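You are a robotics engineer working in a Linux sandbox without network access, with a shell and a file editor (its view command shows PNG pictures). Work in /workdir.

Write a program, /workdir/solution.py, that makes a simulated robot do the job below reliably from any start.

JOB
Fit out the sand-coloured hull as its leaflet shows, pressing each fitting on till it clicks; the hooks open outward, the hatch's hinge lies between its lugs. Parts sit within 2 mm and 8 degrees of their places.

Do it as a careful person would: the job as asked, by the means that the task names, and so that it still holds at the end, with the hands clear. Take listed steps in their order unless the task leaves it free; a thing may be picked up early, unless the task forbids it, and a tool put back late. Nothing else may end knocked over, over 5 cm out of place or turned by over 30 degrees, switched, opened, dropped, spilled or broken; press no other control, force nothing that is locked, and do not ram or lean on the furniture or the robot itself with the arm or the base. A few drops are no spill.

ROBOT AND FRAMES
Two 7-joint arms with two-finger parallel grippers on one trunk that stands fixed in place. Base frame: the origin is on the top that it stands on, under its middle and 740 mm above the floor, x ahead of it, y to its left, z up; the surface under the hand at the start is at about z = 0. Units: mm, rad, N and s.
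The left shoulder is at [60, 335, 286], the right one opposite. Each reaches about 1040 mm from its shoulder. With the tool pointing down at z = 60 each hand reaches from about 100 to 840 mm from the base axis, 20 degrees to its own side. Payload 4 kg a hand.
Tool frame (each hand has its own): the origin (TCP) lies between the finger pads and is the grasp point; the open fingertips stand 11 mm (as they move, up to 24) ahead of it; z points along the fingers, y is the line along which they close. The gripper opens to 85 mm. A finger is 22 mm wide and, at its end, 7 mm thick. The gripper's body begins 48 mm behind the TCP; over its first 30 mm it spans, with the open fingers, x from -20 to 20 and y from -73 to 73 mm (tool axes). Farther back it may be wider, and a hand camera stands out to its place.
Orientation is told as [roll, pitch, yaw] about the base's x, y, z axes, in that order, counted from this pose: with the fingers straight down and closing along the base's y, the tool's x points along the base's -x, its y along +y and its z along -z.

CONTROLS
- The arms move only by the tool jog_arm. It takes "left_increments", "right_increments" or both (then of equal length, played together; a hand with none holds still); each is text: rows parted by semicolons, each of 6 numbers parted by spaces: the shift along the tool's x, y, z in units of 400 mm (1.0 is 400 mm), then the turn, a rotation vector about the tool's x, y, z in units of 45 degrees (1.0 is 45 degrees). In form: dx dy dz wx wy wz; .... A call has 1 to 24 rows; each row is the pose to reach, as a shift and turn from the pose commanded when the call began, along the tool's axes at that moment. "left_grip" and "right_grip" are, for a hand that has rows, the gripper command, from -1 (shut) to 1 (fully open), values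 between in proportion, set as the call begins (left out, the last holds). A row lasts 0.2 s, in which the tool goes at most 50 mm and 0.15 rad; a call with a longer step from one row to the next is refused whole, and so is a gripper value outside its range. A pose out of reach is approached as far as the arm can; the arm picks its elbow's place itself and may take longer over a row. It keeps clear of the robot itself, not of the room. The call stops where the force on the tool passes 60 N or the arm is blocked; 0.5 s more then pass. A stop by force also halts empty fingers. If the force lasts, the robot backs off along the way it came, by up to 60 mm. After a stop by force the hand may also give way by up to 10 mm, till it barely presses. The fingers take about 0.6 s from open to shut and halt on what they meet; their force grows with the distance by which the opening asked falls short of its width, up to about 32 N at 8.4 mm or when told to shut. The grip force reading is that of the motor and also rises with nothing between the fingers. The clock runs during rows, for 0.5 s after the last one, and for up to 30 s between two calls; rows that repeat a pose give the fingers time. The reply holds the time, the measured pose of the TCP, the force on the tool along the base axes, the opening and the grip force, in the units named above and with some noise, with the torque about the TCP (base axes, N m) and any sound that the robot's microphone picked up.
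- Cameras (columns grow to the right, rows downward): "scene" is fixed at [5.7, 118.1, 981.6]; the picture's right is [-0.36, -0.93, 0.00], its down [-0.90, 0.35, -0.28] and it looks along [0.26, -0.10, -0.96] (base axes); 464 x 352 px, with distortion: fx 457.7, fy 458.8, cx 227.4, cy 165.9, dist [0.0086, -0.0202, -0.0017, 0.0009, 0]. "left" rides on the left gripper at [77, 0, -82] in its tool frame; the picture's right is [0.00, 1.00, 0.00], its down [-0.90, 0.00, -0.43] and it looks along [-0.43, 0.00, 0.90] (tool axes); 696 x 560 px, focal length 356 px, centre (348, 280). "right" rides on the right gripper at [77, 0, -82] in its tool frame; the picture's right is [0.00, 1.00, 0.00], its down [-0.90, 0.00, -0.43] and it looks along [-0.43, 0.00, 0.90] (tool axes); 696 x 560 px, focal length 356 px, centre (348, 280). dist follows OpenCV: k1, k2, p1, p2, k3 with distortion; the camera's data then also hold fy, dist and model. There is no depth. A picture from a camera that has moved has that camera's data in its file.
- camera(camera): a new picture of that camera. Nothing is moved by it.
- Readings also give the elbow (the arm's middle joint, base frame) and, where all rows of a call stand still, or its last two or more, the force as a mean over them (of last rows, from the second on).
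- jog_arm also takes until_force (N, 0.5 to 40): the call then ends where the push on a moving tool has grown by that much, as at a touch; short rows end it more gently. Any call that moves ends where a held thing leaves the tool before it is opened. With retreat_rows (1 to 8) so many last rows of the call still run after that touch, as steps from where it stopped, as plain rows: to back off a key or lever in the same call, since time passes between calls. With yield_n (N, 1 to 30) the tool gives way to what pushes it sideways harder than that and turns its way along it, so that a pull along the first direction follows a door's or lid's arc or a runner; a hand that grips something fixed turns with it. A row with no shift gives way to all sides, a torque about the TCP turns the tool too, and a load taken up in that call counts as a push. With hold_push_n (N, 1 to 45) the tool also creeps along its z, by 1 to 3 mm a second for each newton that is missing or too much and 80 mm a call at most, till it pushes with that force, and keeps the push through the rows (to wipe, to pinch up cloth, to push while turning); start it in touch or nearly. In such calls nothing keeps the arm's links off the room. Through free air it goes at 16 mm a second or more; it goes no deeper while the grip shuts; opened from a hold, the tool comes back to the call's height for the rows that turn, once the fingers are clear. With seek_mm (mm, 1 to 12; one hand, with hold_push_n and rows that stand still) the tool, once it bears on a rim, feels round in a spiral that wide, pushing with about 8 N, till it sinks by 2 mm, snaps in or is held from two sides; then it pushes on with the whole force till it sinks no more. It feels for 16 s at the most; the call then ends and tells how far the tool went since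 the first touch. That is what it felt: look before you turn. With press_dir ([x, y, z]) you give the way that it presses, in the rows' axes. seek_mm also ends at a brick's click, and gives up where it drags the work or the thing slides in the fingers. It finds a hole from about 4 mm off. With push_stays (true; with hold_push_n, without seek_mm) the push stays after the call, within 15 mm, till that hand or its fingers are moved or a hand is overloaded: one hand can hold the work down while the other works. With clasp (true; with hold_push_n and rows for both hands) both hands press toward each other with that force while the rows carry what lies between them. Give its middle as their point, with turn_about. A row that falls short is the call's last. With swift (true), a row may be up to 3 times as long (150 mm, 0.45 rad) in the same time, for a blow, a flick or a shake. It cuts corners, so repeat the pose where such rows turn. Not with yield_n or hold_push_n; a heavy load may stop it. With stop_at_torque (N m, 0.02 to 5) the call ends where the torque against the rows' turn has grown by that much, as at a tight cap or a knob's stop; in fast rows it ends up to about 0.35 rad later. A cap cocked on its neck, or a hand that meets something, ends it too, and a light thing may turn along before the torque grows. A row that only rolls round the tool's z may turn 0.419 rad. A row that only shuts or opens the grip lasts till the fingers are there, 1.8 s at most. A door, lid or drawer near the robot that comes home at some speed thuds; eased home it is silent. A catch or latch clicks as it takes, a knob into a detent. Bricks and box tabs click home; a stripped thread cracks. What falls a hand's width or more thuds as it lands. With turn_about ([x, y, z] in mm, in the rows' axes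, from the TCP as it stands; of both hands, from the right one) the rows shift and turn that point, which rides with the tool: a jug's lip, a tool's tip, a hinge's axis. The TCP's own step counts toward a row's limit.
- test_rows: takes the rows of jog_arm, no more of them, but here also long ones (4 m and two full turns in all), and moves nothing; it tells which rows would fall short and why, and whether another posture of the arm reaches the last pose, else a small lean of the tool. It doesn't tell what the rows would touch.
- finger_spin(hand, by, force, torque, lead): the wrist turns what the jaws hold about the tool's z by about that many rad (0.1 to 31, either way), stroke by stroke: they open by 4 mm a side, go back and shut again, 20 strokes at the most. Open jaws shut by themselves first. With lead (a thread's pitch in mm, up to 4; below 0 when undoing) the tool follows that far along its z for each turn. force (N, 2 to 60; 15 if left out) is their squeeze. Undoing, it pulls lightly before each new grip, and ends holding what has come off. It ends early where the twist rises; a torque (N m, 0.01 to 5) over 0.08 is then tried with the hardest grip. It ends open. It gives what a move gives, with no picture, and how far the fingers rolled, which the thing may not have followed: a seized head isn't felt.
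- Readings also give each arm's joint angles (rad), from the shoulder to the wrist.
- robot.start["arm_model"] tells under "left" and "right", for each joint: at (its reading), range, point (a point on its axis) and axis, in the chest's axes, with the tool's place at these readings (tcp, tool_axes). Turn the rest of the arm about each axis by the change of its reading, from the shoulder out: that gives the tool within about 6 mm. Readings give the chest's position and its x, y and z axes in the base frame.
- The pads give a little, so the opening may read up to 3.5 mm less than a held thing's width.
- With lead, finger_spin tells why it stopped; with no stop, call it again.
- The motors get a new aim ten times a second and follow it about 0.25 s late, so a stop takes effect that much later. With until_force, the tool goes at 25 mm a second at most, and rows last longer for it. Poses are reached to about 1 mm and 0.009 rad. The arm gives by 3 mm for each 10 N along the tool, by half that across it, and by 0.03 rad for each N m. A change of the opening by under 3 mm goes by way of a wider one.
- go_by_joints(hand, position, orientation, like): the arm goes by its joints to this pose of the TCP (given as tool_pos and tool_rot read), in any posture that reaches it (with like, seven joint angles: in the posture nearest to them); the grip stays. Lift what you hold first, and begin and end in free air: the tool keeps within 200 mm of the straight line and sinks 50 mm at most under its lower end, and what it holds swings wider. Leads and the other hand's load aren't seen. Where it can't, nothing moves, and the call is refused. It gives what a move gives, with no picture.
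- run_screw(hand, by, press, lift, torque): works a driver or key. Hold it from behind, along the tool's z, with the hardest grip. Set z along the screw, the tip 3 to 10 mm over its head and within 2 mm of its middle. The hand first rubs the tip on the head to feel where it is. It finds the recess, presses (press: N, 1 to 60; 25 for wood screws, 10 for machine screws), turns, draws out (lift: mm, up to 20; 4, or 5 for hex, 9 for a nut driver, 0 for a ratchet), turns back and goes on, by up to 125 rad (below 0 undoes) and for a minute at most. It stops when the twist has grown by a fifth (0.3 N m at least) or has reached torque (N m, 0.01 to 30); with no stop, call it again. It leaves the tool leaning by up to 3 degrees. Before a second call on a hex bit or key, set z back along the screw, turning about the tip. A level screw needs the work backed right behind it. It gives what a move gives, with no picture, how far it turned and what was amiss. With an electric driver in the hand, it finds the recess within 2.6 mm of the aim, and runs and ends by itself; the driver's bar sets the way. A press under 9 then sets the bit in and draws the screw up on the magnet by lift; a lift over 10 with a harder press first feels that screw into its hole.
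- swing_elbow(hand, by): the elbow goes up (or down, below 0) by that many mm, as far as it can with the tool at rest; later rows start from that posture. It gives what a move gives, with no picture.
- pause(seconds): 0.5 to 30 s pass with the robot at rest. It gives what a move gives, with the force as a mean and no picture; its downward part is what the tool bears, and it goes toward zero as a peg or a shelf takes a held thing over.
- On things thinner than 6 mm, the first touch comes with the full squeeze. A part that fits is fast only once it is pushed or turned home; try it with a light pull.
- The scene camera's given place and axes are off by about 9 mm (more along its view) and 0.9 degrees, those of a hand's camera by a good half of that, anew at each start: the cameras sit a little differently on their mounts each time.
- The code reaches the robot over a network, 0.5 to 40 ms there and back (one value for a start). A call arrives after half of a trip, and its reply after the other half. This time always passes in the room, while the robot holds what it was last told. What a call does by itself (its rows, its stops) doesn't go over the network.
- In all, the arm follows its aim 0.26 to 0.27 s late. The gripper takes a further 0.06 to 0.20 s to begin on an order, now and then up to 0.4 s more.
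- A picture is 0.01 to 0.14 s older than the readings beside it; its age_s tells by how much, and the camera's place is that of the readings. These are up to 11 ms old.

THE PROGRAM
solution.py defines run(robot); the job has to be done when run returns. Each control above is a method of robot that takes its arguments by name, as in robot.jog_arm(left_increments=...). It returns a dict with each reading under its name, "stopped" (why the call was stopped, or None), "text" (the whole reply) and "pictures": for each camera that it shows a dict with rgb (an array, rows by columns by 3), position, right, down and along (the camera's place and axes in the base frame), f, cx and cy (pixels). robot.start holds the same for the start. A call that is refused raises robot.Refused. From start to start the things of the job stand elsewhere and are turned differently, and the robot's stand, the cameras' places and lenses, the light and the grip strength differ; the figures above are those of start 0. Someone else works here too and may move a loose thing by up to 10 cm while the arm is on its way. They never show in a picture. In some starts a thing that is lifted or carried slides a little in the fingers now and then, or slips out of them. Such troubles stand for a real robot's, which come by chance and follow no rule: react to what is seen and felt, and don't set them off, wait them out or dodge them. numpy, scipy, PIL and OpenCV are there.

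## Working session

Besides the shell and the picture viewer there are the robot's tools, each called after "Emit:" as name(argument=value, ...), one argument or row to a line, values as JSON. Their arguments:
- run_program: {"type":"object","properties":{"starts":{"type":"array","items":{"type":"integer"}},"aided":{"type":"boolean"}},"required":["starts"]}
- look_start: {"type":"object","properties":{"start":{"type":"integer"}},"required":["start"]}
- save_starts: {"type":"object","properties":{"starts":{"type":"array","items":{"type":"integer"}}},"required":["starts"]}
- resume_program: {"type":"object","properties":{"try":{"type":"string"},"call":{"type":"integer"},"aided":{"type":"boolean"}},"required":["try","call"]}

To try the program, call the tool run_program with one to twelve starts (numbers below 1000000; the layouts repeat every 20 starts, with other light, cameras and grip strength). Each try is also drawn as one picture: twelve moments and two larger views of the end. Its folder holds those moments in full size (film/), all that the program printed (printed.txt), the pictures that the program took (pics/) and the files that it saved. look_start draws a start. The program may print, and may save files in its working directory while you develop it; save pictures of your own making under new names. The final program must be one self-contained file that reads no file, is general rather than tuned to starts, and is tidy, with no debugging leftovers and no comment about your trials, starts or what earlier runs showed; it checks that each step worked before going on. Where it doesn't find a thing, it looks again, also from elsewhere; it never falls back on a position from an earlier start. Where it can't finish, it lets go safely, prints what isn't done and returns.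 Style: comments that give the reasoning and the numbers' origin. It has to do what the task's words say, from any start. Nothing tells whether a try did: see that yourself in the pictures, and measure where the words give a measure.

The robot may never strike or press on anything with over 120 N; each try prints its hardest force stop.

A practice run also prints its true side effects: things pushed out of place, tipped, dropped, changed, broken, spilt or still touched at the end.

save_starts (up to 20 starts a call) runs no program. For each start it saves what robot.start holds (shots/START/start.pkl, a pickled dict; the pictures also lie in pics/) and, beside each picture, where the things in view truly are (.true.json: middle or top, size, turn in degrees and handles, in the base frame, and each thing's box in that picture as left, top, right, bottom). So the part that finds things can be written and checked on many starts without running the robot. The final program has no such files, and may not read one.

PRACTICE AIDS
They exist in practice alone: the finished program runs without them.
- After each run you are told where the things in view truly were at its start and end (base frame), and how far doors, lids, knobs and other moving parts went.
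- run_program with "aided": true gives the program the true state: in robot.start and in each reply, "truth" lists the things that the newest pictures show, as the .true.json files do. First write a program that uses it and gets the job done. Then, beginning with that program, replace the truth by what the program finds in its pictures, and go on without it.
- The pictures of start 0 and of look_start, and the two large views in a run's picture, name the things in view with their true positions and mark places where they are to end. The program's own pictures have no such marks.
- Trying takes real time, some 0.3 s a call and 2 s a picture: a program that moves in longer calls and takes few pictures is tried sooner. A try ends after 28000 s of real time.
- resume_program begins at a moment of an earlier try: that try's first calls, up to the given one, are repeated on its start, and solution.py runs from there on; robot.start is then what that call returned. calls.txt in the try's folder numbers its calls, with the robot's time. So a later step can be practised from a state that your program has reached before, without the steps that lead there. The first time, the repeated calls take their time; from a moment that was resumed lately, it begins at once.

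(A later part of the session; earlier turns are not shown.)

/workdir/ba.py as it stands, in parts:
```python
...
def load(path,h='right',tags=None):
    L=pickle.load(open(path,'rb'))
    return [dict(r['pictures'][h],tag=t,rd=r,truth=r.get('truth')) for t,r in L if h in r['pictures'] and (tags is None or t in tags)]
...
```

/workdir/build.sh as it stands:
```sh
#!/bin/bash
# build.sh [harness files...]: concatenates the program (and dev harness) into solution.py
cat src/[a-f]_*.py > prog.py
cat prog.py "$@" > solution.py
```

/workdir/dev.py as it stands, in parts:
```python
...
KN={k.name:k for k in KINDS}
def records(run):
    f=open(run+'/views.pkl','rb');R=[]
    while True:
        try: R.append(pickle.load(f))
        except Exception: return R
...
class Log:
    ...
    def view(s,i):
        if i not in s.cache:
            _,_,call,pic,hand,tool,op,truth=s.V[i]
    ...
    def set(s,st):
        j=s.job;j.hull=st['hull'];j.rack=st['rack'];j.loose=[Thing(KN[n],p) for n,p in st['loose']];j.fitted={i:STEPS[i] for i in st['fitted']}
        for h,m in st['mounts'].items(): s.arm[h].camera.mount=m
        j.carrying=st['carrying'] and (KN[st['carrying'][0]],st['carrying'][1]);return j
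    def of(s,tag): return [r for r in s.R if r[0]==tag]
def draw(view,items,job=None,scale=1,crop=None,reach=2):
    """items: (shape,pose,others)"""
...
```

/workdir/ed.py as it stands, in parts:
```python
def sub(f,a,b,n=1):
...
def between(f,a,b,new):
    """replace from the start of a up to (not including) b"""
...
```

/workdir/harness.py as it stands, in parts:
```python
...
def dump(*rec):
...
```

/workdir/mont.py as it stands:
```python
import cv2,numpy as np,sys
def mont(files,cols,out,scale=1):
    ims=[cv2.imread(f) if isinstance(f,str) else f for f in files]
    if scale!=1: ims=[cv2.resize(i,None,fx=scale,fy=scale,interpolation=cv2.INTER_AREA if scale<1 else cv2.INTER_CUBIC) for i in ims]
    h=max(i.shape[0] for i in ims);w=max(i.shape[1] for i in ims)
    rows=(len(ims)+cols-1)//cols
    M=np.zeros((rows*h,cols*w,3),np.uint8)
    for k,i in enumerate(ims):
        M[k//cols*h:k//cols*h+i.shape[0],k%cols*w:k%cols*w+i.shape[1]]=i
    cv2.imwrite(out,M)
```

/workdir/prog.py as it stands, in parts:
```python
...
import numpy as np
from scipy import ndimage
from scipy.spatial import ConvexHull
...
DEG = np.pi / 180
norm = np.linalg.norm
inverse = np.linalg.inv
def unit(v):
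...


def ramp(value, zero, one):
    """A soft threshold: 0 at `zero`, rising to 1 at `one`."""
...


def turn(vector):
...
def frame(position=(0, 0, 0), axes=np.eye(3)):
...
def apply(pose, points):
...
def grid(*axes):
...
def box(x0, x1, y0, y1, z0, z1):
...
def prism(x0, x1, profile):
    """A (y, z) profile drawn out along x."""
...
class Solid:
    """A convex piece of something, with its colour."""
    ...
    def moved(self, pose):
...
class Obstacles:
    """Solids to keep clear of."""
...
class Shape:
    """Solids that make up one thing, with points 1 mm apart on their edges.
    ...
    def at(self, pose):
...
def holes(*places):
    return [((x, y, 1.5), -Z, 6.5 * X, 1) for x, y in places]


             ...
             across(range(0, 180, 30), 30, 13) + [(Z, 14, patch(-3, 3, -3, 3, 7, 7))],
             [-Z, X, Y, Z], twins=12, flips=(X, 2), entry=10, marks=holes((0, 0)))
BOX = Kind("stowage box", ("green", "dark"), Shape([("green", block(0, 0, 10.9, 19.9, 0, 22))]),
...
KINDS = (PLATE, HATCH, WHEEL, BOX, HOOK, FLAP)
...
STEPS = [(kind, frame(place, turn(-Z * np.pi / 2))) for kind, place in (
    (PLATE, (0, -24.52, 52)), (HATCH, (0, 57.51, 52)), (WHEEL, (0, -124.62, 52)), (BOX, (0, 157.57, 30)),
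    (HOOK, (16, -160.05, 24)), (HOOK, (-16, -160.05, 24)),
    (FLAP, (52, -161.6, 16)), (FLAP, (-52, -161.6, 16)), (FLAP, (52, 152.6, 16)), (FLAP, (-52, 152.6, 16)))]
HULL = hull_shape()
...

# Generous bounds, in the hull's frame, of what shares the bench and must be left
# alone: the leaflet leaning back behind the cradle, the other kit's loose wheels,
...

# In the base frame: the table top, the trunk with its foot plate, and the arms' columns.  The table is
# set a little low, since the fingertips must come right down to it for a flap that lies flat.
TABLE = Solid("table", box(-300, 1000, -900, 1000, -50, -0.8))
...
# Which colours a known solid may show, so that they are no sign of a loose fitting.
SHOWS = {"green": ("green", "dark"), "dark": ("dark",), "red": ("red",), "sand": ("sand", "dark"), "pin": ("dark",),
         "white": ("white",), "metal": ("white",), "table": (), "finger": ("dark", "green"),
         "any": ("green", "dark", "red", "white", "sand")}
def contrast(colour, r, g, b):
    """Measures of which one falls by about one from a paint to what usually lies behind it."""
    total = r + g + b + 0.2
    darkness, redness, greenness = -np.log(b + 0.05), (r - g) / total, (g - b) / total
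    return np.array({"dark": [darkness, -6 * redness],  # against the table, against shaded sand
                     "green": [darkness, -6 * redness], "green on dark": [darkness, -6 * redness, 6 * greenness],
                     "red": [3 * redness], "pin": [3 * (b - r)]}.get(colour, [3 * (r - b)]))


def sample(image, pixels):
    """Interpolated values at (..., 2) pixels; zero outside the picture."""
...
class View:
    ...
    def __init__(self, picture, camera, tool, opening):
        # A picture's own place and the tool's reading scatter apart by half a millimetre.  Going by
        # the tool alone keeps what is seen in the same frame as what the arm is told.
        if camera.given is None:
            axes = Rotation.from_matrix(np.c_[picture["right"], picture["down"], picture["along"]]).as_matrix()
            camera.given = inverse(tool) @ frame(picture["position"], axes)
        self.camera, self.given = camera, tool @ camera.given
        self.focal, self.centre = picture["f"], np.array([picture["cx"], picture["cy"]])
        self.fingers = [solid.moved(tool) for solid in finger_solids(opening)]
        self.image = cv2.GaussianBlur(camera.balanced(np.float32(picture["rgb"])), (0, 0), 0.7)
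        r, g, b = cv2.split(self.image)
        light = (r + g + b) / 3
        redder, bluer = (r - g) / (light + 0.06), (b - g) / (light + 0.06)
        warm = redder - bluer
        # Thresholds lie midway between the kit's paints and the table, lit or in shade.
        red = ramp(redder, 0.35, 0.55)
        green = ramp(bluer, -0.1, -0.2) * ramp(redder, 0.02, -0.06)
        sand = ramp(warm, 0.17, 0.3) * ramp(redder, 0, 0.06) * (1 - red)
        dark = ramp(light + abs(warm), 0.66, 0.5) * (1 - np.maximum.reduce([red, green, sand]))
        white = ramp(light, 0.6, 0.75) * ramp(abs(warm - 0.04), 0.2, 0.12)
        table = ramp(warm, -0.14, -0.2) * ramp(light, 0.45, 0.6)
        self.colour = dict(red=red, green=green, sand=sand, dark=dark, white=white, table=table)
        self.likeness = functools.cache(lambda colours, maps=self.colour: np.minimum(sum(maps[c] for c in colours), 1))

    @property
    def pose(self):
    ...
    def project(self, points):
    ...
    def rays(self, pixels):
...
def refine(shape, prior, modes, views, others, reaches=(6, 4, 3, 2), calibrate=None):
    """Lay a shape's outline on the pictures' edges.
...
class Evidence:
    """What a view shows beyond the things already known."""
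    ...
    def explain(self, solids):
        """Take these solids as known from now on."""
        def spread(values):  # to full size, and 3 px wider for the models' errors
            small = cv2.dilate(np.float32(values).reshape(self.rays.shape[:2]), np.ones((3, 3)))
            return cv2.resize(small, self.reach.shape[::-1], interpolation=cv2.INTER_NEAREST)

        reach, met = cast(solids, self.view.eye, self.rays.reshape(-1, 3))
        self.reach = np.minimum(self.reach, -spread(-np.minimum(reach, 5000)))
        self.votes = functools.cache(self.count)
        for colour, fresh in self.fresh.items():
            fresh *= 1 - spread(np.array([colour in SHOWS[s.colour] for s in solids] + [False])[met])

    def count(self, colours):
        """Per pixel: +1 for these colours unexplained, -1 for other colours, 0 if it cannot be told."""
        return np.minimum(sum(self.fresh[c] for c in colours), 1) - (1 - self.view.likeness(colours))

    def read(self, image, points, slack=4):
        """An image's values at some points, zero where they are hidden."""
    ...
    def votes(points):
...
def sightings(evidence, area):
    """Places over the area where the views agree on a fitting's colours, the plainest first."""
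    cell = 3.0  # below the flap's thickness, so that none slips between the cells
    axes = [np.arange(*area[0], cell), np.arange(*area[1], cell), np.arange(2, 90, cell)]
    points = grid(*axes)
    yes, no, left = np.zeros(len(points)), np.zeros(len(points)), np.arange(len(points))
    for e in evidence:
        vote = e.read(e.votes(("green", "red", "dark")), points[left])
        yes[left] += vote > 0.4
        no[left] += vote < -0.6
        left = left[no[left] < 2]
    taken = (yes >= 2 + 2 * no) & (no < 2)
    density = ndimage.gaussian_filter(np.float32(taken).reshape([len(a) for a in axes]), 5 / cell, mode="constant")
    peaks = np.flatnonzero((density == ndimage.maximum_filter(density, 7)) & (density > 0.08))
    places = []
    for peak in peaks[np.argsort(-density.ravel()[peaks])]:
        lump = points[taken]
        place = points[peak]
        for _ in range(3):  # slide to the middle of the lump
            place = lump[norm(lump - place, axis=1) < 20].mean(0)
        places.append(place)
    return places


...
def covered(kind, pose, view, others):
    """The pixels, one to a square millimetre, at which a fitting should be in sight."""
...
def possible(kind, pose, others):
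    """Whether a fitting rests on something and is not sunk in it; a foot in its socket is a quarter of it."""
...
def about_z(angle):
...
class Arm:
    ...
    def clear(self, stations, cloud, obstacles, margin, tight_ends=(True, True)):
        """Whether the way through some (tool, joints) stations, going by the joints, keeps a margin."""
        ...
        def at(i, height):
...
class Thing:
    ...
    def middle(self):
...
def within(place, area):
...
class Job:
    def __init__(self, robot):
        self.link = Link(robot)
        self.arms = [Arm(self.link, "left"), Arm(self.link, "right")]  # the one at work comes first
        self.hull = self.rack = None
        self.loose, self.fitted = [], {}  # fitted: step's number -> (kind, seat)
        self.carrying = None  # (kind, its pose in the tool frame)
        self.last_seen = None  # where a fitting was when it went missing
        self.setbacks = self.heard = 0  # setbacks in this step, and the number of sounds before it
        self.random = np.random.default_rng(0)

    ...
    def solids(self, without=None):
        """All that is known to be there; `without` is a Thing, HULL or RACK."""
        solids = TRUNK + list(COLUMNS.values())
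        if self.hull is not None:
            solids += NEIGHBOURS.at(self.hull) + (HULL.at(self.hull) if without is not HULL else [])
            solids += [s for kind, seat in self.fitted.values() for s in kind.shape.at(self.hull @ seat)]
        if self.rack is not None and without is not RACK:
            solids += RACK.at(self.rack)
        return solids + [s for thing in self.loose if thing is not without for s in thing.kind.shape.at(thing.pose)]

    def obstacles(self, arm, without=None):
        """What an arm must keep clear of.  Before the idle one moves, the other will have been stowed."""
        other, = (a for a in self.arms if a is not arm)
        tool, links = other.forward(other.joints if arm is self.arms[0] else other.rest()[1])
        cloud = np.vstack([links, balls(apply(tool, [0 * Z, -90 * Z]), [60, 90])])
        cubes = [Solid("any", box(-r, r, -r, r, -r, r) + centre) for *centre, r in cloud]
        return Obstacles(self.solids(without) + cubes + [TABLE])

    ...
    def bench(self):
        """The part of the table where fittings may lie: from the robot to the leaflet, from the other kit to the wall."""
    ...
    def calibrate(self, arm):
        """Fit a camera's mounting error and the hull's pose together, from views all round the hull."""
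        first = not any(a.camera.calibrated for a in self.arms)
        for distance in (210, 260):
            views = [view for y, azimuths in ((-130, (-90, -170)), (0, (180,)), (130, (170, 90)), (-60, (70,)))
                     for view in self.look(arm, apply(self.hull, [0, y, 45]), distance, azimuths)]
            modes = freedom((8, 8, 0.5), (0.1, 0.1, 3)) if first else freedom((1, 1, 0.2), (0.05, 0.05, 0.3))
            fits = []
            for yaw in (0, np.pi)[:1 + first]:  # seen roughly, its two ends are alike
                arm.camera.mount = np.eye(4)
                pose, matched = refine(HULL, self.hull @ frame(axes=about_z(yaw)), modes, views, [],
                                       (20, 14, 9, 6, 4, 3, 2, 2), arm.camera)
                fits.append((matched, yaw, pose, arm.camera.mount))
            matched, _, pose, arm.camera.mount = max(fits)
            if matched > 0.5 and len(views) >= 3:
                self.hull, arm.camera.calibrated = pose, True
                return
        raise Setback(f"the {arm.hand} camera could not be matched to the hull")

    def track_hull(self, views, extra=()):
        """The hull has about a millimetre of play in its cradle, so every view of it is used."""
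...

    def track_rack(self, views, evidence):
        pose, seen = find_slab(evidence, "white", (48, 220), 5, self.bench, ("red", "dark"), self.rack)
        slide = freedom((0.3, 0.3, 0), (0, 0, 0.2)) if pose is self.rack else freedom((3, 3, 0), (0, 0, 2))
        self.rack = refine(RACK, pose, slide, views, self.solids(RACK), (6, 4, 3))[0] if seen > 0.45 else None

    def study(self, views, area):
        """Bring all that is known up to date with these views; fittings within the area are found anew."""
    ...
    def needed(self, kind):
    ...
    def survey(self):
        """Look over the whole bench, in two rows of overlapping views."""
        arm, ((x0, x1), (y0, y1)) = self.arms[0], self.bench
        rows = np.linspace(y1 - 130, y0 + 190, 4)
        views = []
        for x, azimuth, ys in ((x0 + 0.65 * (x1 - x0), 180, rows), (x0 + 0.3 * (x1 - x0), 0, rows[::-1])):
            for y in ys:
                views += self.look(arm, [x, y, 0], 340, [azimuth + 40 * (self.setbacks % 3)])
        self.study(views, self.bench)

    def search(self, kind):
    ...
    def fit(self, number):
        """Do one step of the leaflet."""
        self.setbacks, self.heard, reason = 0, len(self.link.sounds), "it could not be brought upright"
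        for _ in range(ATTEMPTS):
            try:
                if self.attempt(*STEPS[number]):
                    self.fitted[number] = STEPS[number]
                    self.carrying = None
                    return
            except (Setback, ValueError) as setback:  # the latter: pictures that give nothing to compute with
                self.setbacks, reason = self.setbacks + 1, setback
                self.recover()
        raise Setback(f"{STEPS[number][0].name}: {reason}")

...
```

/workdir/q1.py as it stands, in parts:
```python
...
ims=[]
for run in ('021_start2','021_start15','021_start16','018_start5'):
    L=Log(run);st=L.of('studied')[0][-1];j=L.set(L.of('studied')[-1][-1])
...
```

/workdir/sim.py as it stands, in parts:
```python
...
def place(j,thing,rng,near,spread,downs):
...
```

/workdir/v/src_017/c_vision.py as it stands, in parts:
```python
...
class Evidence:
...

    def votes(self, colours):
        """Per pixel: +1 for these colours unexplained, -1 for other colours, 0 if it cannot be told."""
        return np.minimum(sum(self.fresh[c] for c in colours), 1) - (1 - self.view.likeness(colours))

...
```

View /workdir/v/a.png

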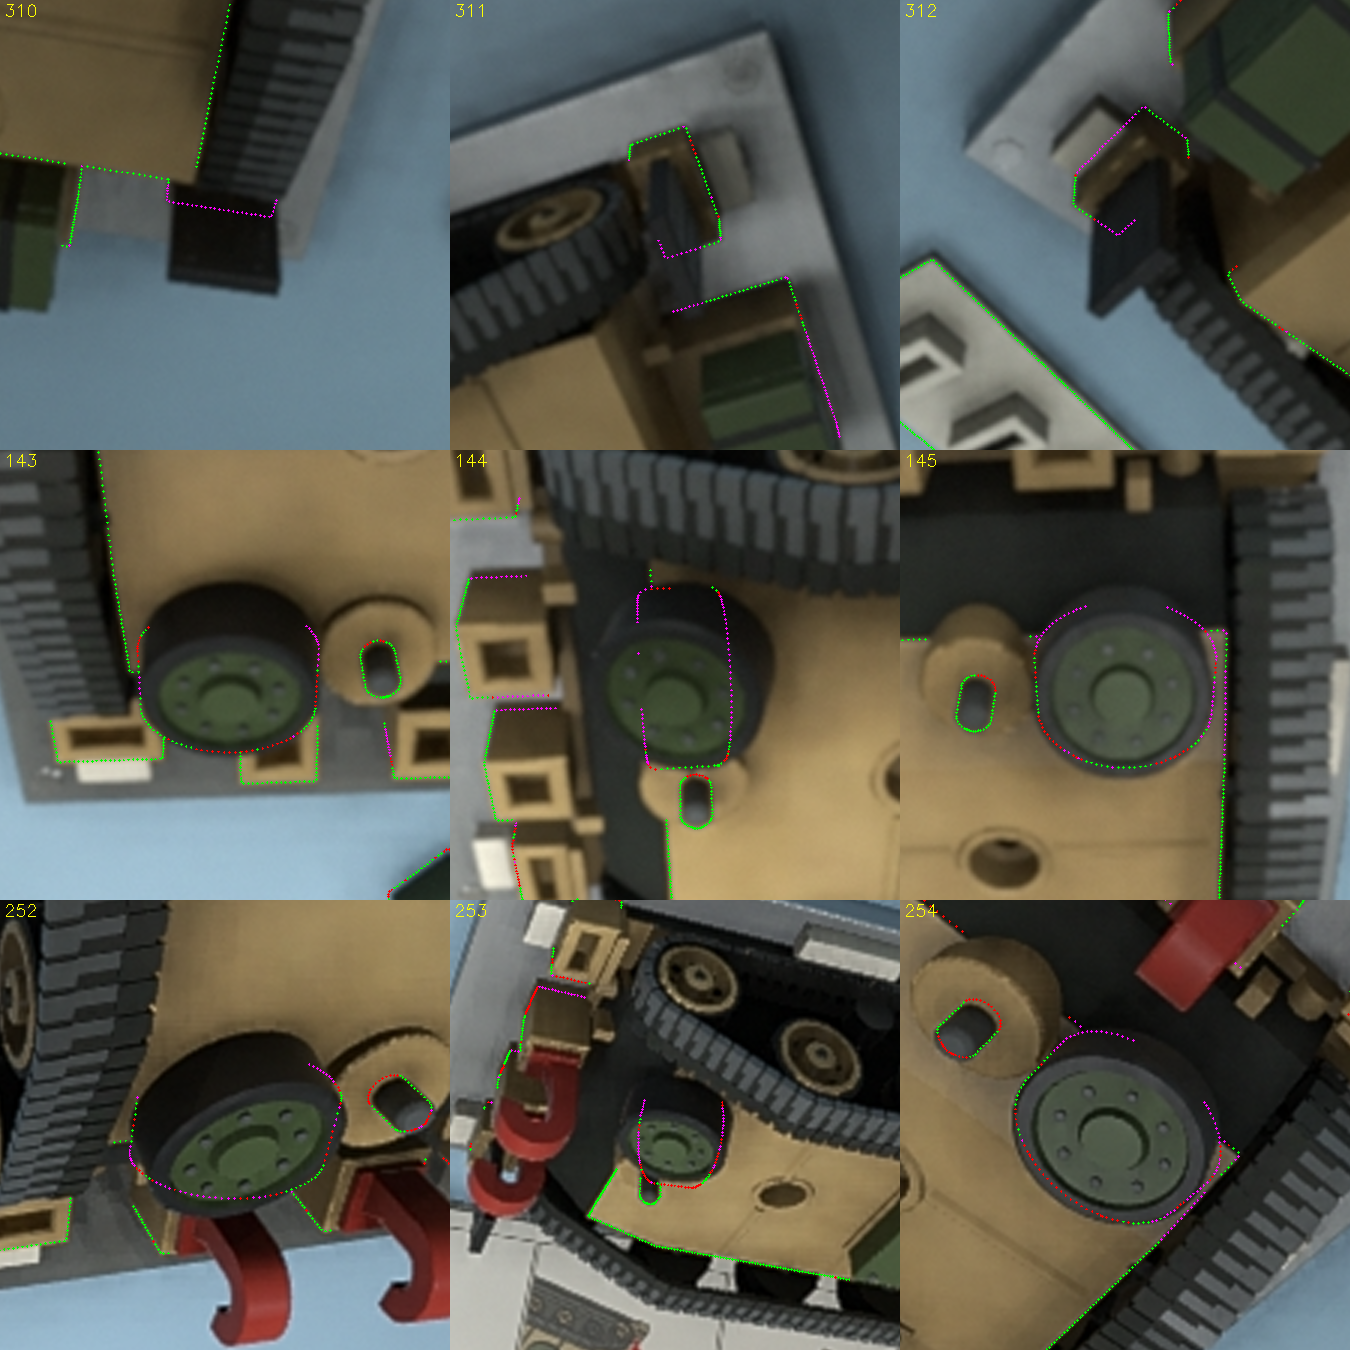

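```bash
cd /workdir; cat > bench.py <<'E'
# bench.py TAG [filter]: replays the logged close studies from a blank slate and scores them against the truth
import os;os.environ['OMP_NUM_THREADS']=os.environ['OPENBLAS_NUM_THREADS']='1'
from dev import *
cv2.setNumThreads(1)
from multiprocessing import Pool
TRUE_MID = {'hatch cover': [-5, 0, 5.5]}
def truths(L,vs,area,st):
    T={};hull=st['hull']
    for i in vs:
        for t in L.V[i][7] or []:
            k=[k for k in KINDS if k.name in t['name'] and t['name'].startswith('large')]
            if k:
                c=np.array(t['centre'],float);key=next((q for q in T if q[0]==k[0].name and norm(np.array(q[1])-c)<4),(k[0].name,tuple(c)))
                T.setdefault(key,[t,0])[1]+=1
    out=[]
    for (n,c),(t,cnt) in T.items():
        if any(STEPS[i][0].name==n and norm(apply(hull@STEPS[i][1],STEPS[i][0].shape.middle)-c)<8 for i in st['fitted']): continue
        out.append((n,np.array(c),t,cnt))
    return out
def job(run):
    L=Log(run);res=[];seen={}
    for _,vs,area,st in L.of('study'):
        T=truths(L,vs,area,st)
        want=[x for x in T if within(x[1],area) and x[3]>=2]
        near=[x for x in want if (abs(apply(inverse(st['hull']),x[1])[:2])<[95,215]).all()]
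        odd=[x for x in want if x[2]['tilt']>8]
        if len(vs)>3 and not near: continue
        key=tuple(sorted((x[0],*np.round(x[1]/4)) for x in (near or odd)))
        seen[key]=seen.get(key,0)+1
        if seen[key]>(5 if near else 2 if odd else 6): continue
        if ONLY and (run,vs[0]) not in ONLY: continue
        j=L.set(st);j.loose=[t for t in j.loose if not within(t.middle,area) and any(n==t.kind.name and norm(c-t.middle)<6 for n,c,_,_ in T)];old=list(j.loose)
        t0=time.time();j.study([L.view(i) for i in vs],area);dt=time.time()-t0;L.cache.clear()
        new=[t for t in j.loose if t not in old]
        for n,c,tr,cnt in want:
            if not j.needed(KN[n]): continue
            m=[t for t in new if t.kind.name==n and norm(t.middle-c)<14];where='hull' if any(x[1] is c for x in near) else 'table'
            if not m: res.append((run,vs[0],len(vs),where,'MISS',n,c,tr['tilt'],dt));continue
            t=min(m,key=lambda t:norm(t.middle-c));e=norm(apply(t.pose,TRUE_MID.get(n,t.kind.shape.middle))-c);tl=np.arccos(t.pose[2,2].clip(-1,1))/DEG
            res.append((run,vs[0],len(vs),where,'ok' if e<2.6 and abs(tl-tr['tilt'])<9 else 'BAD',n,c,(tr['tilt'],round(tl),round(e,1)),dt))
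        for t in new:
            if not any(n==t.kind.name and norm(c-t.middle)<14 for n,c,_,_ in T): res.append((run,vs[0],len(vs),'any','GHOST',t.kind.name,t.middle.round(),0,dt))
    return res
ONLY=None
if len(sys.argv)>2: ONLY={(r[0],r[1]) for r in pickle.load(open(f'v/bench_{sys.argv[2]}.pkl','rb')) if r[4]!='ok'}
if __name__=='__main__':
    runs=sorted(r.split('/')[1] for r in glob.glob('runs/0[2-9]*/views.pkl')+glob.glob('runs/018*/views.pkl'))
    runs=[r for r in runs if any(v[0]=='view' and v[7] for v in records('runs/'+r))]
    with Pool(2) as p: res=sum(p.map(job,runs,1),[])
    pickle.dump(res,open(f'v/bench_{sys.argv[1]}.pkl','wb'))
    import collections
    print(sorted(collections.Counter((r[2]>3,r[3],r[4]) for r in res).items()),'mean s %.1f'%np.mean([r[-1] for r in res if r[2]<4]))
    G=collections.defaultdict(list)
    for r in res:
        if r[4]!='ok': G[r[0][1:3]+'_'+r[0][9:],r[4],r[5][:9],str(np.round(r[6]/5)*5)].append((r[1],r[7]) if r[4]=='BAD' else r[1])
    for k,v in G.items(): print(*k,str(v)[:90])
E
time python3 bench.py base
```

```text
Still running in the background as job /tmp/bash_jobs.1000/4b045ba5c1eb (pid 6116).
```

```bash
cd /workdir; python3 - <<'E'
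import json,glob,numpy as np,collections
R=collections.defaultdict(list)
for s in range(20):
    T={}
    for f in glob.glob(f'shots/{s}/pics/*.true.json'):
        d=json.load(open(f));d=d if isinstance(d,list) else d.get('things',d)
        for t in d: T[t['name'],tuple(t['centre'])]=t
    h=[t for t in T.values() if 'sand-coloured hull' in t['name']][0]
    for t in T.values():
        if not any(k in t['name'] for k in('large armour','large hatch','large spare','large stow','large tow','large mud','sand-coloured hull')):
            R[t['name']].append((s,*(np.array(t['centre'])-[*h['centre'][:2],0]),t['yaw'],t.get('tilt',0),*t['size']))
np.set_printoptions(suppress=True,precision=0,linewidth=150)
for k,v in R.items():
    v=np.array(v,float);print(k,len(v),'min',v.min(0)[1:],'max',v.max(0)[1:])
    if 'leaflet' in k: print(v)
E
```

```text
fittings rack 19 min [-174.   67.    8. -109.    0.  220.   48.   15.] max [-119.  170.    8.  -64.    0.  220.   48.   15.]
leaflet 19 min [191. -87. 133. -95.   0. 420. 193. 265.] max [227.  79. 133. -84.   0. 420. 193. 265.]
[[  0. 191.  -6. 133. -91.   0. 420. 193. 265.]
 [  1. 193. -26. 133. -92.   0. 420. 193. 265.]
 [  2. 193.  38. 133. -91.   0. 420. 193. 265.]
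 [  3. 220. -67. 133. -88.   0. 420. 193. 265.]
 [  4. 213. -47. 133. -90.   0. 420. 193. 265.]
 [  5. 203.   4. 133. -95.   0. 420. 193. 265.]
 [  6. 227.   7. 133. -89.   0. 420. 193. 265.]
 [  7. 206.  67. 133. -87.   0. 420. 193. 265.]
 [  8. 205.  79. 133. -89.   0. 420. 193. 265.]
 [  9. 201. -16. 133. -87.   0. 420. 193. 265.]
 [ 11. 202.  42. 133. -84.   0. 420. 193. 265.]
 [ 12. 218.   2. 133. -90.   0. 420. 193. 265.]
 [ 13. 220. -87. 133. -90.   0. 420. 193. 265.]
 [ 14. 198.  27. 133. -91.   0. 420. 193. 265.]
 [ 15. 210.  45. 133. -88.   0. 420. 193. 265.]
 [ 16. 199. -51. 133. -88.   0. 420. 193. 265.]
 [ 17. 197. -80. 133. -89.   0. 420. 193. 265.]
 [ 18. 209.  18. 133. -91.   0. 420. 193. 265.]
 [ 19. 218.  60. 133. -88.   0. 420. 193. 265.]]
road wheel 40 min [-150. -333.   10.  -90.    0.   41.   41.   20.] max [  -6. -333.   10.  -90.    0.   41.   41.   20.]
toothed drive wheel 19 min [  66. -333.   10.  -90.    0.   41.   41.   20.] max [  66. -333.   10.  -90.    0.   41.   41.   20.]
```

View /workdir/start0/pics/000_scene.png

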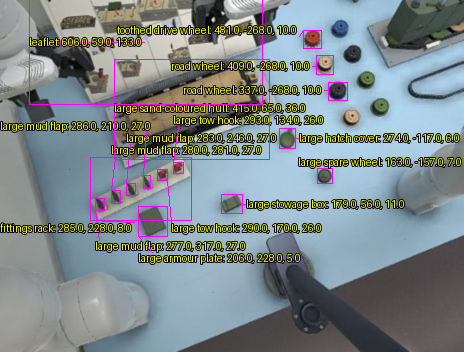

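```bash
cd /workdir; ps aux | grep bench | head -5; free -m; cat /tmp/bash_jobs.1000/4b045ba5c1eb/stdout /tmp/bash_jobs.1000/4b045ba5c1eb/stderr
```

```text
agent     6459  0.0  0.0   4320  2616 ?        S    22:47   0:00 grep bench
               total        used        free      shared  buff/cache   available
Mem:            3987        3597         471          13          83         389
Swap:              0           0           0
```

```bash
cd /workdir; kill -- -$(cat /tmp/bash_jobs.1000/4b045ba5c1eb/pid); python3 - <<'E'
from ed import *
sub('C','''        self.likeness = functools.cache(lambda colours, maps=self.colour: np.minimum(sum(maps[c] for c in colours), 1))
''','''        self.blends = {}

    def likeness(self, colours):
        if colours not in self.blends:
            self.blends[colours] = np.minimum(sum(self.colour[c] for c in colours), 1)
        return self.blends[colours]
''')
sub('C','''        self.votes = functools.cache(self.count)
''','''        self.counted = {}
''')
sub('C','''    def count(self, colours):''','''    def votes(self, colours):''')
sub('C','''        return np.minimum(sum(self.fresh[c] for c in colours), 1) - (1 - self.view.likeness(colours))
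''','''        if colours not in self.counted:
            self.counted[colours] = np.minimum(sum(self.fresh[c] for c in colours), 1) + self.view.likeness(colours) - 1
        return self.counted[colours]
''')
sub('C','''        vote = e.read(e.votes(("green", "red", "dark")), points[left])
        yes[left] += vote > 0.4
        no[left] += vote < -0.6
        left = left[no[left] < 2]
''','''        for some in np.array_split(np.flatnonzero(no < 2), 16):  # in portions, to spare memory
            vote = e.read(e.votes(("green", "red", "dark")), points[some])
            yes[some] += vote > 0.4
            no[some] += vote < -0.6
''')
sub('C','''    yes, no, left = np.zeros(len(points)), np.zeros(len(points)), np.arange(len(points))
''','''    yes, no = np.zeros((2, len(points)), np.int8)
''')
sub('F','self.setbacks, reason = self.setbacks + 1, setback','self.setbacks, reason = self.setbacks + 1, str(setback)')
E
./build.sh; sed -i 's/with Pool(2) as p/with Pool(2,maxtasksperchild=1) as p/' bench.py; (time python3 bench.py base) 2>&1 & sleep 150; ps aux | grep bench | awk '{print $6}'; wait
```

```text
93724
285360
385360
2664
[((False, 'hull', 'MISS'), 26), ((False, 'hull', 'ok'), 59), ((False, 'table', 'MISS'), 4), ((False, 'table', 'ok'), 228), ((True, 'hull', 'BAD'), 1), ((True, 'hull', 'MISS'), 10), ((True, 'hull', 'ok'), 3), ((True, 'table', 'BAD'), 1), ((True, 'table', 'MISS'), 3), ((True, 'table', 'ok'), 60)] mean s 2.5
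18_10 MISS mud flap [465. 415.  35.] [99, 105, 111, 114, 117]
18_18 BAD tow hook [280. 140.  25.] [(39, (0, 21, np.float64(4.3)))]
21_12 MISS spare whe [420. -55.  65.] [97, 104]
21_12 MISS mud flap [465. 230.  35.] [203, 206, 229]
21_12 BAD mud flap [465. 260.   5.] [(239, (73, 78, np.float64(4.3)))]
21_13 MISS spare whe [390.  40.  55.] [65, 68, 76, 85, 94, 215]
21_13 MISS tow hook [250. 265.  25.] [94]
21_13 MISS tow hook [250. 230.  25.] [94]
21_16 MISS spare whe [315.  -5.  60.] [79, 82, 88, 91, 97]
21_16 MISS mud flap [175. 220.  25.] [138]
21_16 MISS mud flap [265. 220.  35.] [310, 313, 325, 337, 349]
21_2 MISS tow hook [260. 160.  25.] [80]
21_2 MISS mud flap [ 495. -110.   10.] [133, 153, 224]
21_2 MISS mud flap [465. 325.  20.] [224]
21_3 MISS spare whe [400. -90.  45.] [68, 78, 81, 89]
21_3 MISS mud flap [ 510. -125.    0.] [221, 224, 241, 265, 282]

real	6m4.235s
user	9m58.338s
sys	0m6.044s
```

```bash
cd /workdir; python3 - <<'E'
from ed import *
sub('C','''        red = ramp(redder, 0.35, 0.55)
''','''        red = ramp(redder + bluer, 0.18, 0.32) * ramp(redder, 0.1, 0.2)  # glare pales it, but it keeps this hue
''')
sub('C','''        sand = ramp(warm, 0.17, 0.3) * ramp(redder, 0, 0.06) * (1 - red)
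        dark = ramp(light + abs(warm), 0.66, 0.5) * (1 - np.maximum.reduce([red, green, sand]))
''','''        sand = ramp(warm, 0.17, 0.3) * ramp(redder, 0, 0.06) * (1 - red)
        dark = ramp(light + abs(warm), 0.66, 0.5) * (1 - np.maximum.reduce([red, green, sand]))
        dark = np.maximum(dark, ramp(light, 0.2, 0.14) * (1 - red - green))  # black mirrors the hull's tint
''')
sub('C','''"green on dark": [darkness, -6 * redness, 6 * greenness],''','''
                     "green on dark": [darkness, -darkness, -6 * redness, 6 * greenness],''')
sub('C','''        self.counted = {}
        for colour, fresh in self.fresh.items():
            fresh *= 1 - spread(np.array([colour in SHOWS[s.colour] for s in solids] + [False])[met])
''','''        self.counted = {}
        surface = self.rays * np.minimum(reach, 5000).reshape(*self.rays.shape[:2], 1)
        lit = abs(unit(np.cross(*np.gradient(surface, axis=(0, 1))))[..., 2].ravel()) > 0.9
        lit &= np.array([s.colour == "sand" for s in solids] + [False])[met]  # facing up, sand is never dark
        for colour, fresh in self.fresh.items():
            shown = np.array([colour in SHOWS[s.colour] for s in solids] + [False])[met]
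            fresh *= 1 - spread(shown & ~(lit & (colour == "dark")))
''')
sub('B','''[((x, y, 1.5), -Z''','''[((x, y, 0.5), -Z''')
sub('B','''[-Z, X, Y, Z], twins=12''','''[-Z, *(turn(Z * a * DEG) @ X for a in range(0, 360, 30)), Z], twins=12''')
E
./build.sh; cat > q4.py <<'E'
from dev import *
ims=[]
for a in sys.argv[1:]:
    run,i=a.split(':');i=int(i);L=Log('021_start'+run if run.isdigit() else run)
    st=[r[-1] for r in L.R if r[0] in('study','measure') and (i in r[1] if r[0]=='study' else i==r[1])][0];j=L.set(st);j.loose=[]
    v=L.view(i);e=Evidence(v,j.solids());vote=e.votes(('green','red','dark'))
    im=v.rgb[:,:,::-1].astype(np.float32)
    for c,col in dict(red=(255,0,255),green=(0,255,0),dark=(0,0,255)).items(): f=e.fresh[c][...,None]*.7;im=im*(1-f)+f*np.float32(col)
    ims.append(cv2.resize(im.astype(np.uint8)[:470,60:640],None,fx=.82,fy=.82,interpolation=cv2.INTER_AREA));cv2.putText(ims[-1],a,(4,16),0,.55,(0,255,255),1)
cv2.imwrite('v/a.png',np.vstack([np.hstack(ims[k:k+4]+[ims[0]*0]*(4-len(ims[k:k+4]))) for k in range(0,len(ims),4)]))
E
python3 q4.py 3:177 3:79 3:80 13:143 13:144 13:145 16:310 16:311 16:312 2:305 2:133 12:203
```

```text
(no output)
```

View /workdir/v/a.png

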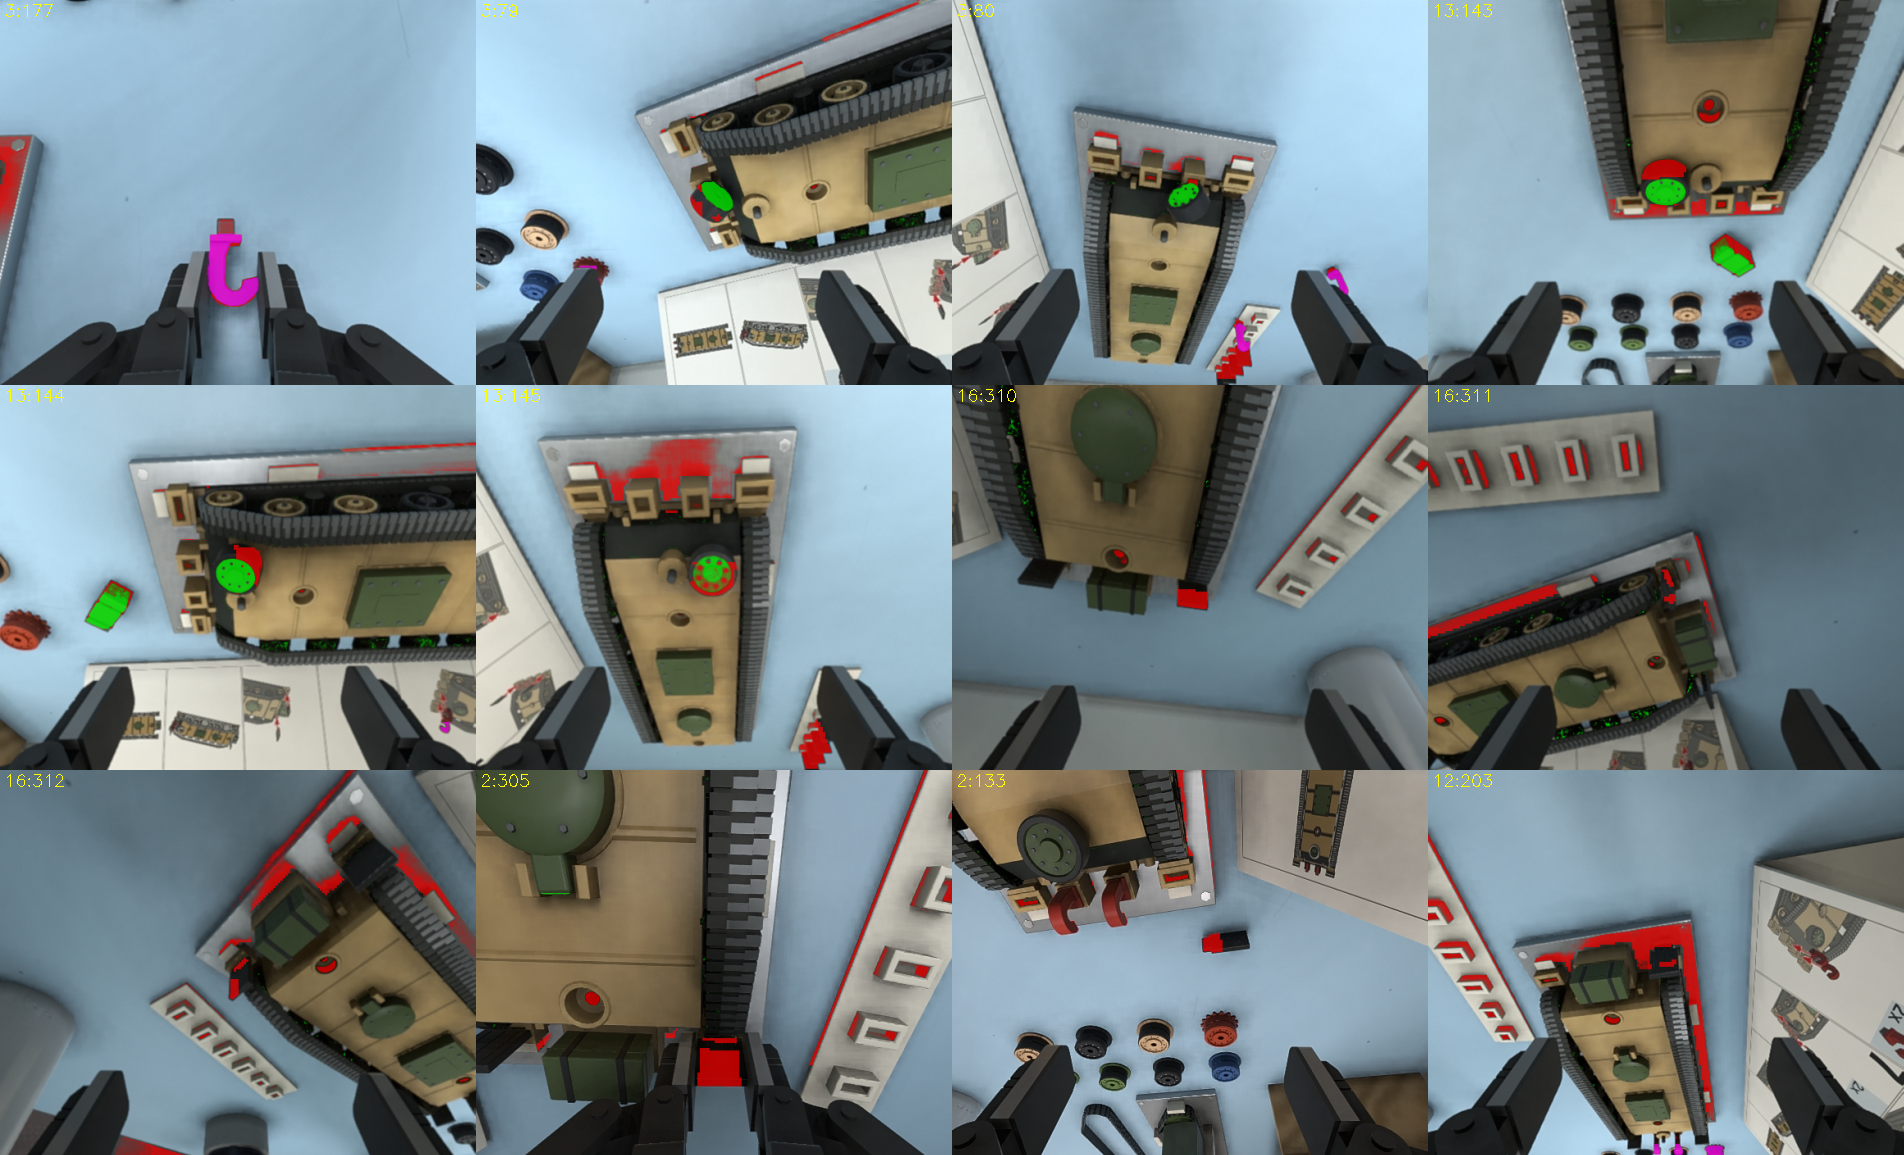

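```bash
cd /workdir; python3 - <<'E'
from ed import *
sub('C','''        self.colour = dict(red=red, green=green, sand=sand, dark=dark, white=white, table=table)
''','''        self.colour = dict(red=red, green=green, sand=sand, dark=dark, white=white, table=table)
        self.black = ramp(light, 0.38, 0.26)  # darker than grey metal or white in shade
''')
between('C','''        surface = self.rays''','''    def votes(''','''        surface = self.rays * np.minimum(reach, 5000).reshape(*self.rays.shape[:2], 1)
        level = abs(unit(np.cross(*np.gradient(surface, axis=(0, 1))))[..., 2].ravel()) > 0.9
        names = np.array([solid.colour for solid in solids] + ["table"])[met]
        names = np.where(level & (names == "sand"), "lit sand", names)
        for colour, fresh in self.fresh.items():
            fresh *= 1 - spread(np.isin(names, [name for name in SHOWS if colour in SHOWS[name]]))
        self.fresh["dark"] *= 1 - spread(np.isin(names, ("metal", "white"))) * (1 - self.view.black)

''')
sub('C','''"sand": ("sand", "dark"), "pin": ("dark",),
         "white"''','''"sand": ("sand", "dark"),
         "lit sand": ("sand",), "pin": ("dark",), "white"''')
between('B','''# Generous bounds, in the hull's frame''','''# In the base frame''','''# Generous bounds, in the hull's frame, of what shares the bench and must be left alone: the
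# other kit's loose wheels, the other kit itself, and the wall beyond the box end.
NEIGHBOURS = Shape([], [("any", box(-176, 92, -431, -308, 0, 24)), ("any", box(130, 500, -900, -300, 0, 300)),
                        ("any", box(-250, 500, -900, -450, 0, 170)), ("any", box(-900, 600, 380, 500, 0, 1500))])
# Likewise the leaflet, which leans back behind the cradle.  Origin: on the line of its foot.
LEAFLET = Solid("any", np.array([[x, y, z] for x, z in ((0, 0), (175, 275), (420, 275), (420, 0)) for y in (-310, 310)]))
# A fingertip stalls beside a track's end at the box end, although nothing is to be seen there.
GUARDS = Shape([], [("any", prism(38 * s, 68 * s, [(124, 8), (144, 22), (144, 36), (134, 48.5), (124, 48.5)]))
                    for s in (-1, 1)])

''')
sub('F','''        self.hull = self.rack = None
''','''        self.hull = self.rack = None
        self.leaflet = frame((80, 0, 0))  # in the hull's frame; until it is measured, right at the cradle's edge
''')
sub('F','''            solids += NEIGHBOURS.at(self.hull) + (HULL.at(self.hull) if without is not HULL else [])
''','''            solids += NEIGHBOURS.at(self.hull) + [LEAFLET.moved(self.hull @ self.leaflet)]
            solids += HULL.at(self.hull) if without is not HULL else []
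''')
sub('F','''        return Obstacles(self.solids(without) + cubes + [TABLE])''','''        guards = GUARDS.at(self.hull) if self.hull is not None else []
        return Obstacles(self.solids(without) + guards + cubes + [TABLE])''')
sub('F','''    def track_rack(''','''    def find_leaflet(self, views):
        """The leaflet's foot is where the bare table behind the cradle ends."""
        xs, ys = np.arange(80, 150), np.arange(-110, 111, 10)
        points = apply(self.hull, grid(xs, ys, [0]))
        bare = np.max([sample(view.colour["table"], view.project(points)) for view in views], 0) > 0.5
        slope, foot = stats.siegelslopes((bare.reshape(len(xs), -1) * xs[:, None]).max(0), ys)
        if 85 < foot < 145:
            self.leaflet = frame((foot - 4, 0, 0), about_z(-slope))

    def track_rack(''')
sub('F','''        self.study(views, self.bench)
''','''        self.find_leaflet(views)
        self.study(views, self.bench)
''')
sub('A','from scipy import ndimage','from scipy import ndimage, stats')
E
./build.sh; cat > q5.py <<'E'
from dev import *
for run in sorted(r.split('/')[1] for r in glob.glob('runs/02*/views.pkl')+glob.glob('runs/018*/views.pkl')):
    L=Log(run)
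    if not L.of('study'): continue
    _,vs,area,st=L.of('study')[0];j=L.set(st);T=[t for i in L.V for t in L.V[i][7] or [] if t['name']=='leaflet']
    out=[]
    for ids in (vs,range(L.of('calibrate')[0][1],L.of('calibrated')[0][1])):
        j.leaflet=frame((80,0,0));j.find_leaflet([L.view(i) for i in ids]);out+=[j.leaflet[0,3]+4,np.arctan2(j.leaflet[1,0],j.leaflet[0,0])/DEG]
    if T:
        t=T[0];c=np.array(t['centre'])-j.hull[:3,3];a=(t['yaw']+90)*DEG
        print(run,np.round(out,1),'true',round(c[0]+c[1]*np.tan(a)-96.5/np.cos(a),1),t['yaw']+90)
E
python3 q5.py
```

```text
018_start1 [84.   0.  98.7 -1.8] true 97.5 -2.0
018_start10 [121.  -0. 122.  -0.] true 119.5 0.0
018_start11 [ 84.    0.  112.    5.7] true 109.4 6.0
018_start13 [126.5   1.  126.   -0. ] true 123.6 0.0
018_start18 [114.7  -1.7 114.2  -1.4] true 112.1 -1.0
018_start19 [125.7   1.4 125.5   1.8] true 123.6 2.0
018_start4 [120.  -0. 119.  -0.] true 116.7 0.0
018_start5 [ 84.    0.  107.8  -5.1] true 105.7 -5.0
021_start12 [124.  -0. 124.   0.] true 121.4 0.0
021_start13 [126.9   0.4 126.   -0. ] true 123.6 0.0
021_start15 [118.9   2.  117.9   2. ] true 115.0 2.0
021_start16 [ 84.    0.  102.5   2.6] true 100.8 2.0
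021_start2 [84.   0.  97.1 -0.8] true 96.0 -1.0
021_start3 [124.4   2.4 123.    2.3] true 121.2 2.0
021_start6 [129.   -0.  133.9   1.2] true 130.6 1.0
021_start7 [ 84.    0.  114.4   2.3] true 112.9 3.0
```

```bash
cd /workdir; python3 - <<'E'
from ed import *
sub('F','''        self.find_leaflet(views)
        self.study(views, self.bench)
''','''        self.study(views, self.bench)
''')
sub('F','''                self.hull, arm.camera.calibrated = pose, True
                return
''','''                self.hull, arm.camera.calibrated = pose, True
                if first:
                    self.find_leaflet(views)
                return
''')
sub('F','frame((foot - 4, 0, 0), about_z(-slope))','frame((foot - 6, 0, 0), about_z(-slope))')
s=open('dev.py').read()
s=s.replace('''        j.carrying=st['carrying'] and''','''        if not hasattr(s,'leaf') and s.of('calibrated'):
            s.leaf=1;c=s.of('calibrated')[0];s.set(c[-1]);j.find_leaflet([s.view(i) for i in range(s.of('calibrate')[0][1],c[1])]);return s.set(st)
        j.carrying=st['carrying'] and''')
open('dev.py','w').write(s)
E
./build.sh; time python3 bench.py b1 base
```

```text
[((False, 'hull', 'MISS'), 7), ((False, 'hull', 'ok'), 21), ((False, 'table', 'MISS'), 3), ((False, 'table', 'ok'), 11), ((True, 'hull', 'BAD'), 4), ((True, 'hull', 'MISS'), 4), ((True, 'hull', 'ok'), 4), ((True, 'table', 'MISS'), 2), ((True, 'table', 'ok'), 44)] mean s 1.7
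18_10 MISS mud flap [465. 415.  35.] [117]
21_12 MISS mud flap [465. 230.  35.] [203]
21_12 BAD mud flap [465. 260.   5.] [(239, (73, 90, np.float64(8.1)))]
21_13 MISS mud flap [250. 340.  25.] [68]
21_13 BAD spare whe [390.  40.  55.] [(94, (14, 59, np.float64(0.9)))]
21_16 MISS mud flap [175. 220.  25.] [138]
21_16 MISS mud flap [265. 220.  35.] [310, 313, 325, 337, 349]
21_2 MISS tow hook [260. 160.  25.] [80]
21_2 MISS mud flap [ 495. -110.   10.] [133, 224]
21_2 BAD mud flap [465. 325.  20.] [(224, (0, 149, np.float64(0.7)))]
21_3 MISS spare whe [400. -90.  45.] [68, 78, 81]
21_3 MISS mud flap [ 510. -125.    0.] [224]
21_3 BAD mud flap [ 510. -125.    0.] [(265, (90, 122, np.float64(1.5)))]
real	1m21.307s
user	2m10.411s
sys	0m2.763s
```

```bash
cd /workdir; cat > q6.py <<'E'
# q6.py run:first:x,y,z ... : what sightings/recognise do at a place
from dev import *
import prog
ims=[]
for a in sys.argv[1:]:
    run,i,P=a.split(':');P=np.array(P.split(','),float);L=Log('021_start'+run if run.isdigit() else run)
    _,vs,area,st=[r for r in L.of('study') if r[1][0]==int(i)][0];j=L.set(st);j.loose=[t for t in j.loose if not within(t.middle,area)]
    V=[L.view(k) for k in vs];print('==',a,len(vs));log=[]
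    def rec(kinds,place,evidence,others,f=recognise):
        on=norm(place-P)<25
        if on:
            print(' place',place.round());prog.refine=ref;log.append((evidence[0].view,None))
            if len(log)==1: rec.ev=[(e.view,e.votes(('green','red','dark')).copy()) for e in sorted(evidence,key=lambda e:norm(e.view.eye-place))[:4]]
            rec.e=evidence;rec.o=others
        r=f(kinds,place,evidence,others);prog.refine=refine
        if on: print('  ->',r and r[0].name)
        return r
    tried=[]
    def ref(shape,prior,modes,views,others,reaches):
        p,m=refine(shape,prior,modes,views,others,reaches);k=[k for k in KINDS if k.shape is shape][0]
        votes=np.concatenate([sample(e.votes(k.colours),covered(k,p,e.view,others)) for e in rec.e if e.view in views])
        tried.append((m,k,p,others))
        if len(reaches)>3: print('    ',k.name[:5],apply(prior,shape.middle).round(),apply(p,shape.middle).round(1),'tilt %.0f m %.2f votes %.2f neg %.2f'%(np.arccos(p[2,2].clip(-1,1))/DEG,m,votes.mean(),(votes<-.3).mean()),possible(k,p,others),len(views))
        return p,m
    prog.recognise=rec;rec.ev=[(v,None) for v in V[:3]];j.study(V,area);prog.recognise=recognise
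    b=max(tried,key=lambda t:t[0],default=None)
    for v,vote in rec.ev[:3]:
        im=draw(v,[(b[1].shape,b[2],b[3])] if b else [],scale=2.5,crop=(P,60));ims.append(im)
        if vote is None: ims.append(im*0);continue
        u=np.int32(np.clip(v.project(P),60,np.array([696,560])-60));c=vote[u[1]-60:u[1]+60,u[0]-60:u[0]+60]
        ims.append(cv2.cvtColor(cv2.resize(np.uint8(np.clip(c*127+127,0,255)),im.shape[:2]),cv2.COLOR_GRAY2BGR))
    ims+=[ims[0]*0]*(-len(ims)%6)
cv2.imwrite('v/a.png',np.vstack([np.hstack(ims[k:k+6]) for k in range(0,len(ims),6)]))
E
python3 q6.py 16:310:263,218,35 2:133:495,-110,10 3:68:402,-90,47 12:203:465,230,35 16:138:175,220,25
```

```text
== 16:310:263,218,35 3
 place [261. 218.  39.]
     mud f [265. 216.  33.] [263.6 217.6  34. ] tilt 1 m 0.82 votes 0.30 neg 0.10 True 3
     mud f [265. 214.  35.] [263.9 214.6  33.1] tilt 4 m 0.43 votes 0.29 neg 0.07 True 3
  -> None
== 2:133:495,-110,10 3
 place [ 489. -108.   10.]
     mud f [ 495. -108.   10.] [ 494.2 -108.2   11.3] tilt 90 m 0.94 votes 0.38 neg 0.13 True 3
  -> None
== 3:68:402,-90,47 3
 place [404. -94.  43.]
     spare [404. -90.  47.] [402.6 -90.   47.5] tilt 89 m 0.73 votes 0.40 neg 0.01 True 3
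     spare [402. -88.  49.] [401.1 -88.1  48.4] tilt 6 m 0.41 votes 0.30 neg 0.04 True 3
     spare [404. -90.  47.] [403.1 -89.1  46.4] tilt 97 m 0.37 votes 0.41 neg 0.02 True 3
     spare [400. -88.  49.] [398.8 -87.6  49.2] tilt 78 m 0.33 votes 0.33 neg 0.03 True 3
     spare [402. -88.  49.] [401.6 -88.5  47.3] tilt 42 m 0.33 votes 0.36 neg 0.02 True 3
  -> None
== 12:203:465,230,35 3
 place [465. 231.  37.]
     mud f [463. 231.  27.] [466.7 229.9  36.5] tilt 0 m 0.93 votes 0.38 neg 0.08 True 3
     mud f [459. 233.  29.] [464.  230.7  33.3] tilt 43 m 0.25 votes 0.26 neg 0.19 True 3
  -> None
== 16:138:175,220,25 3
 place [178. 219.  29.]
     mud f [178. 219.  31.] [177.3 219.5  26.3] tilt 10 m 0.47 votes 0.61 neg 0.12 True 3
  -> None
```

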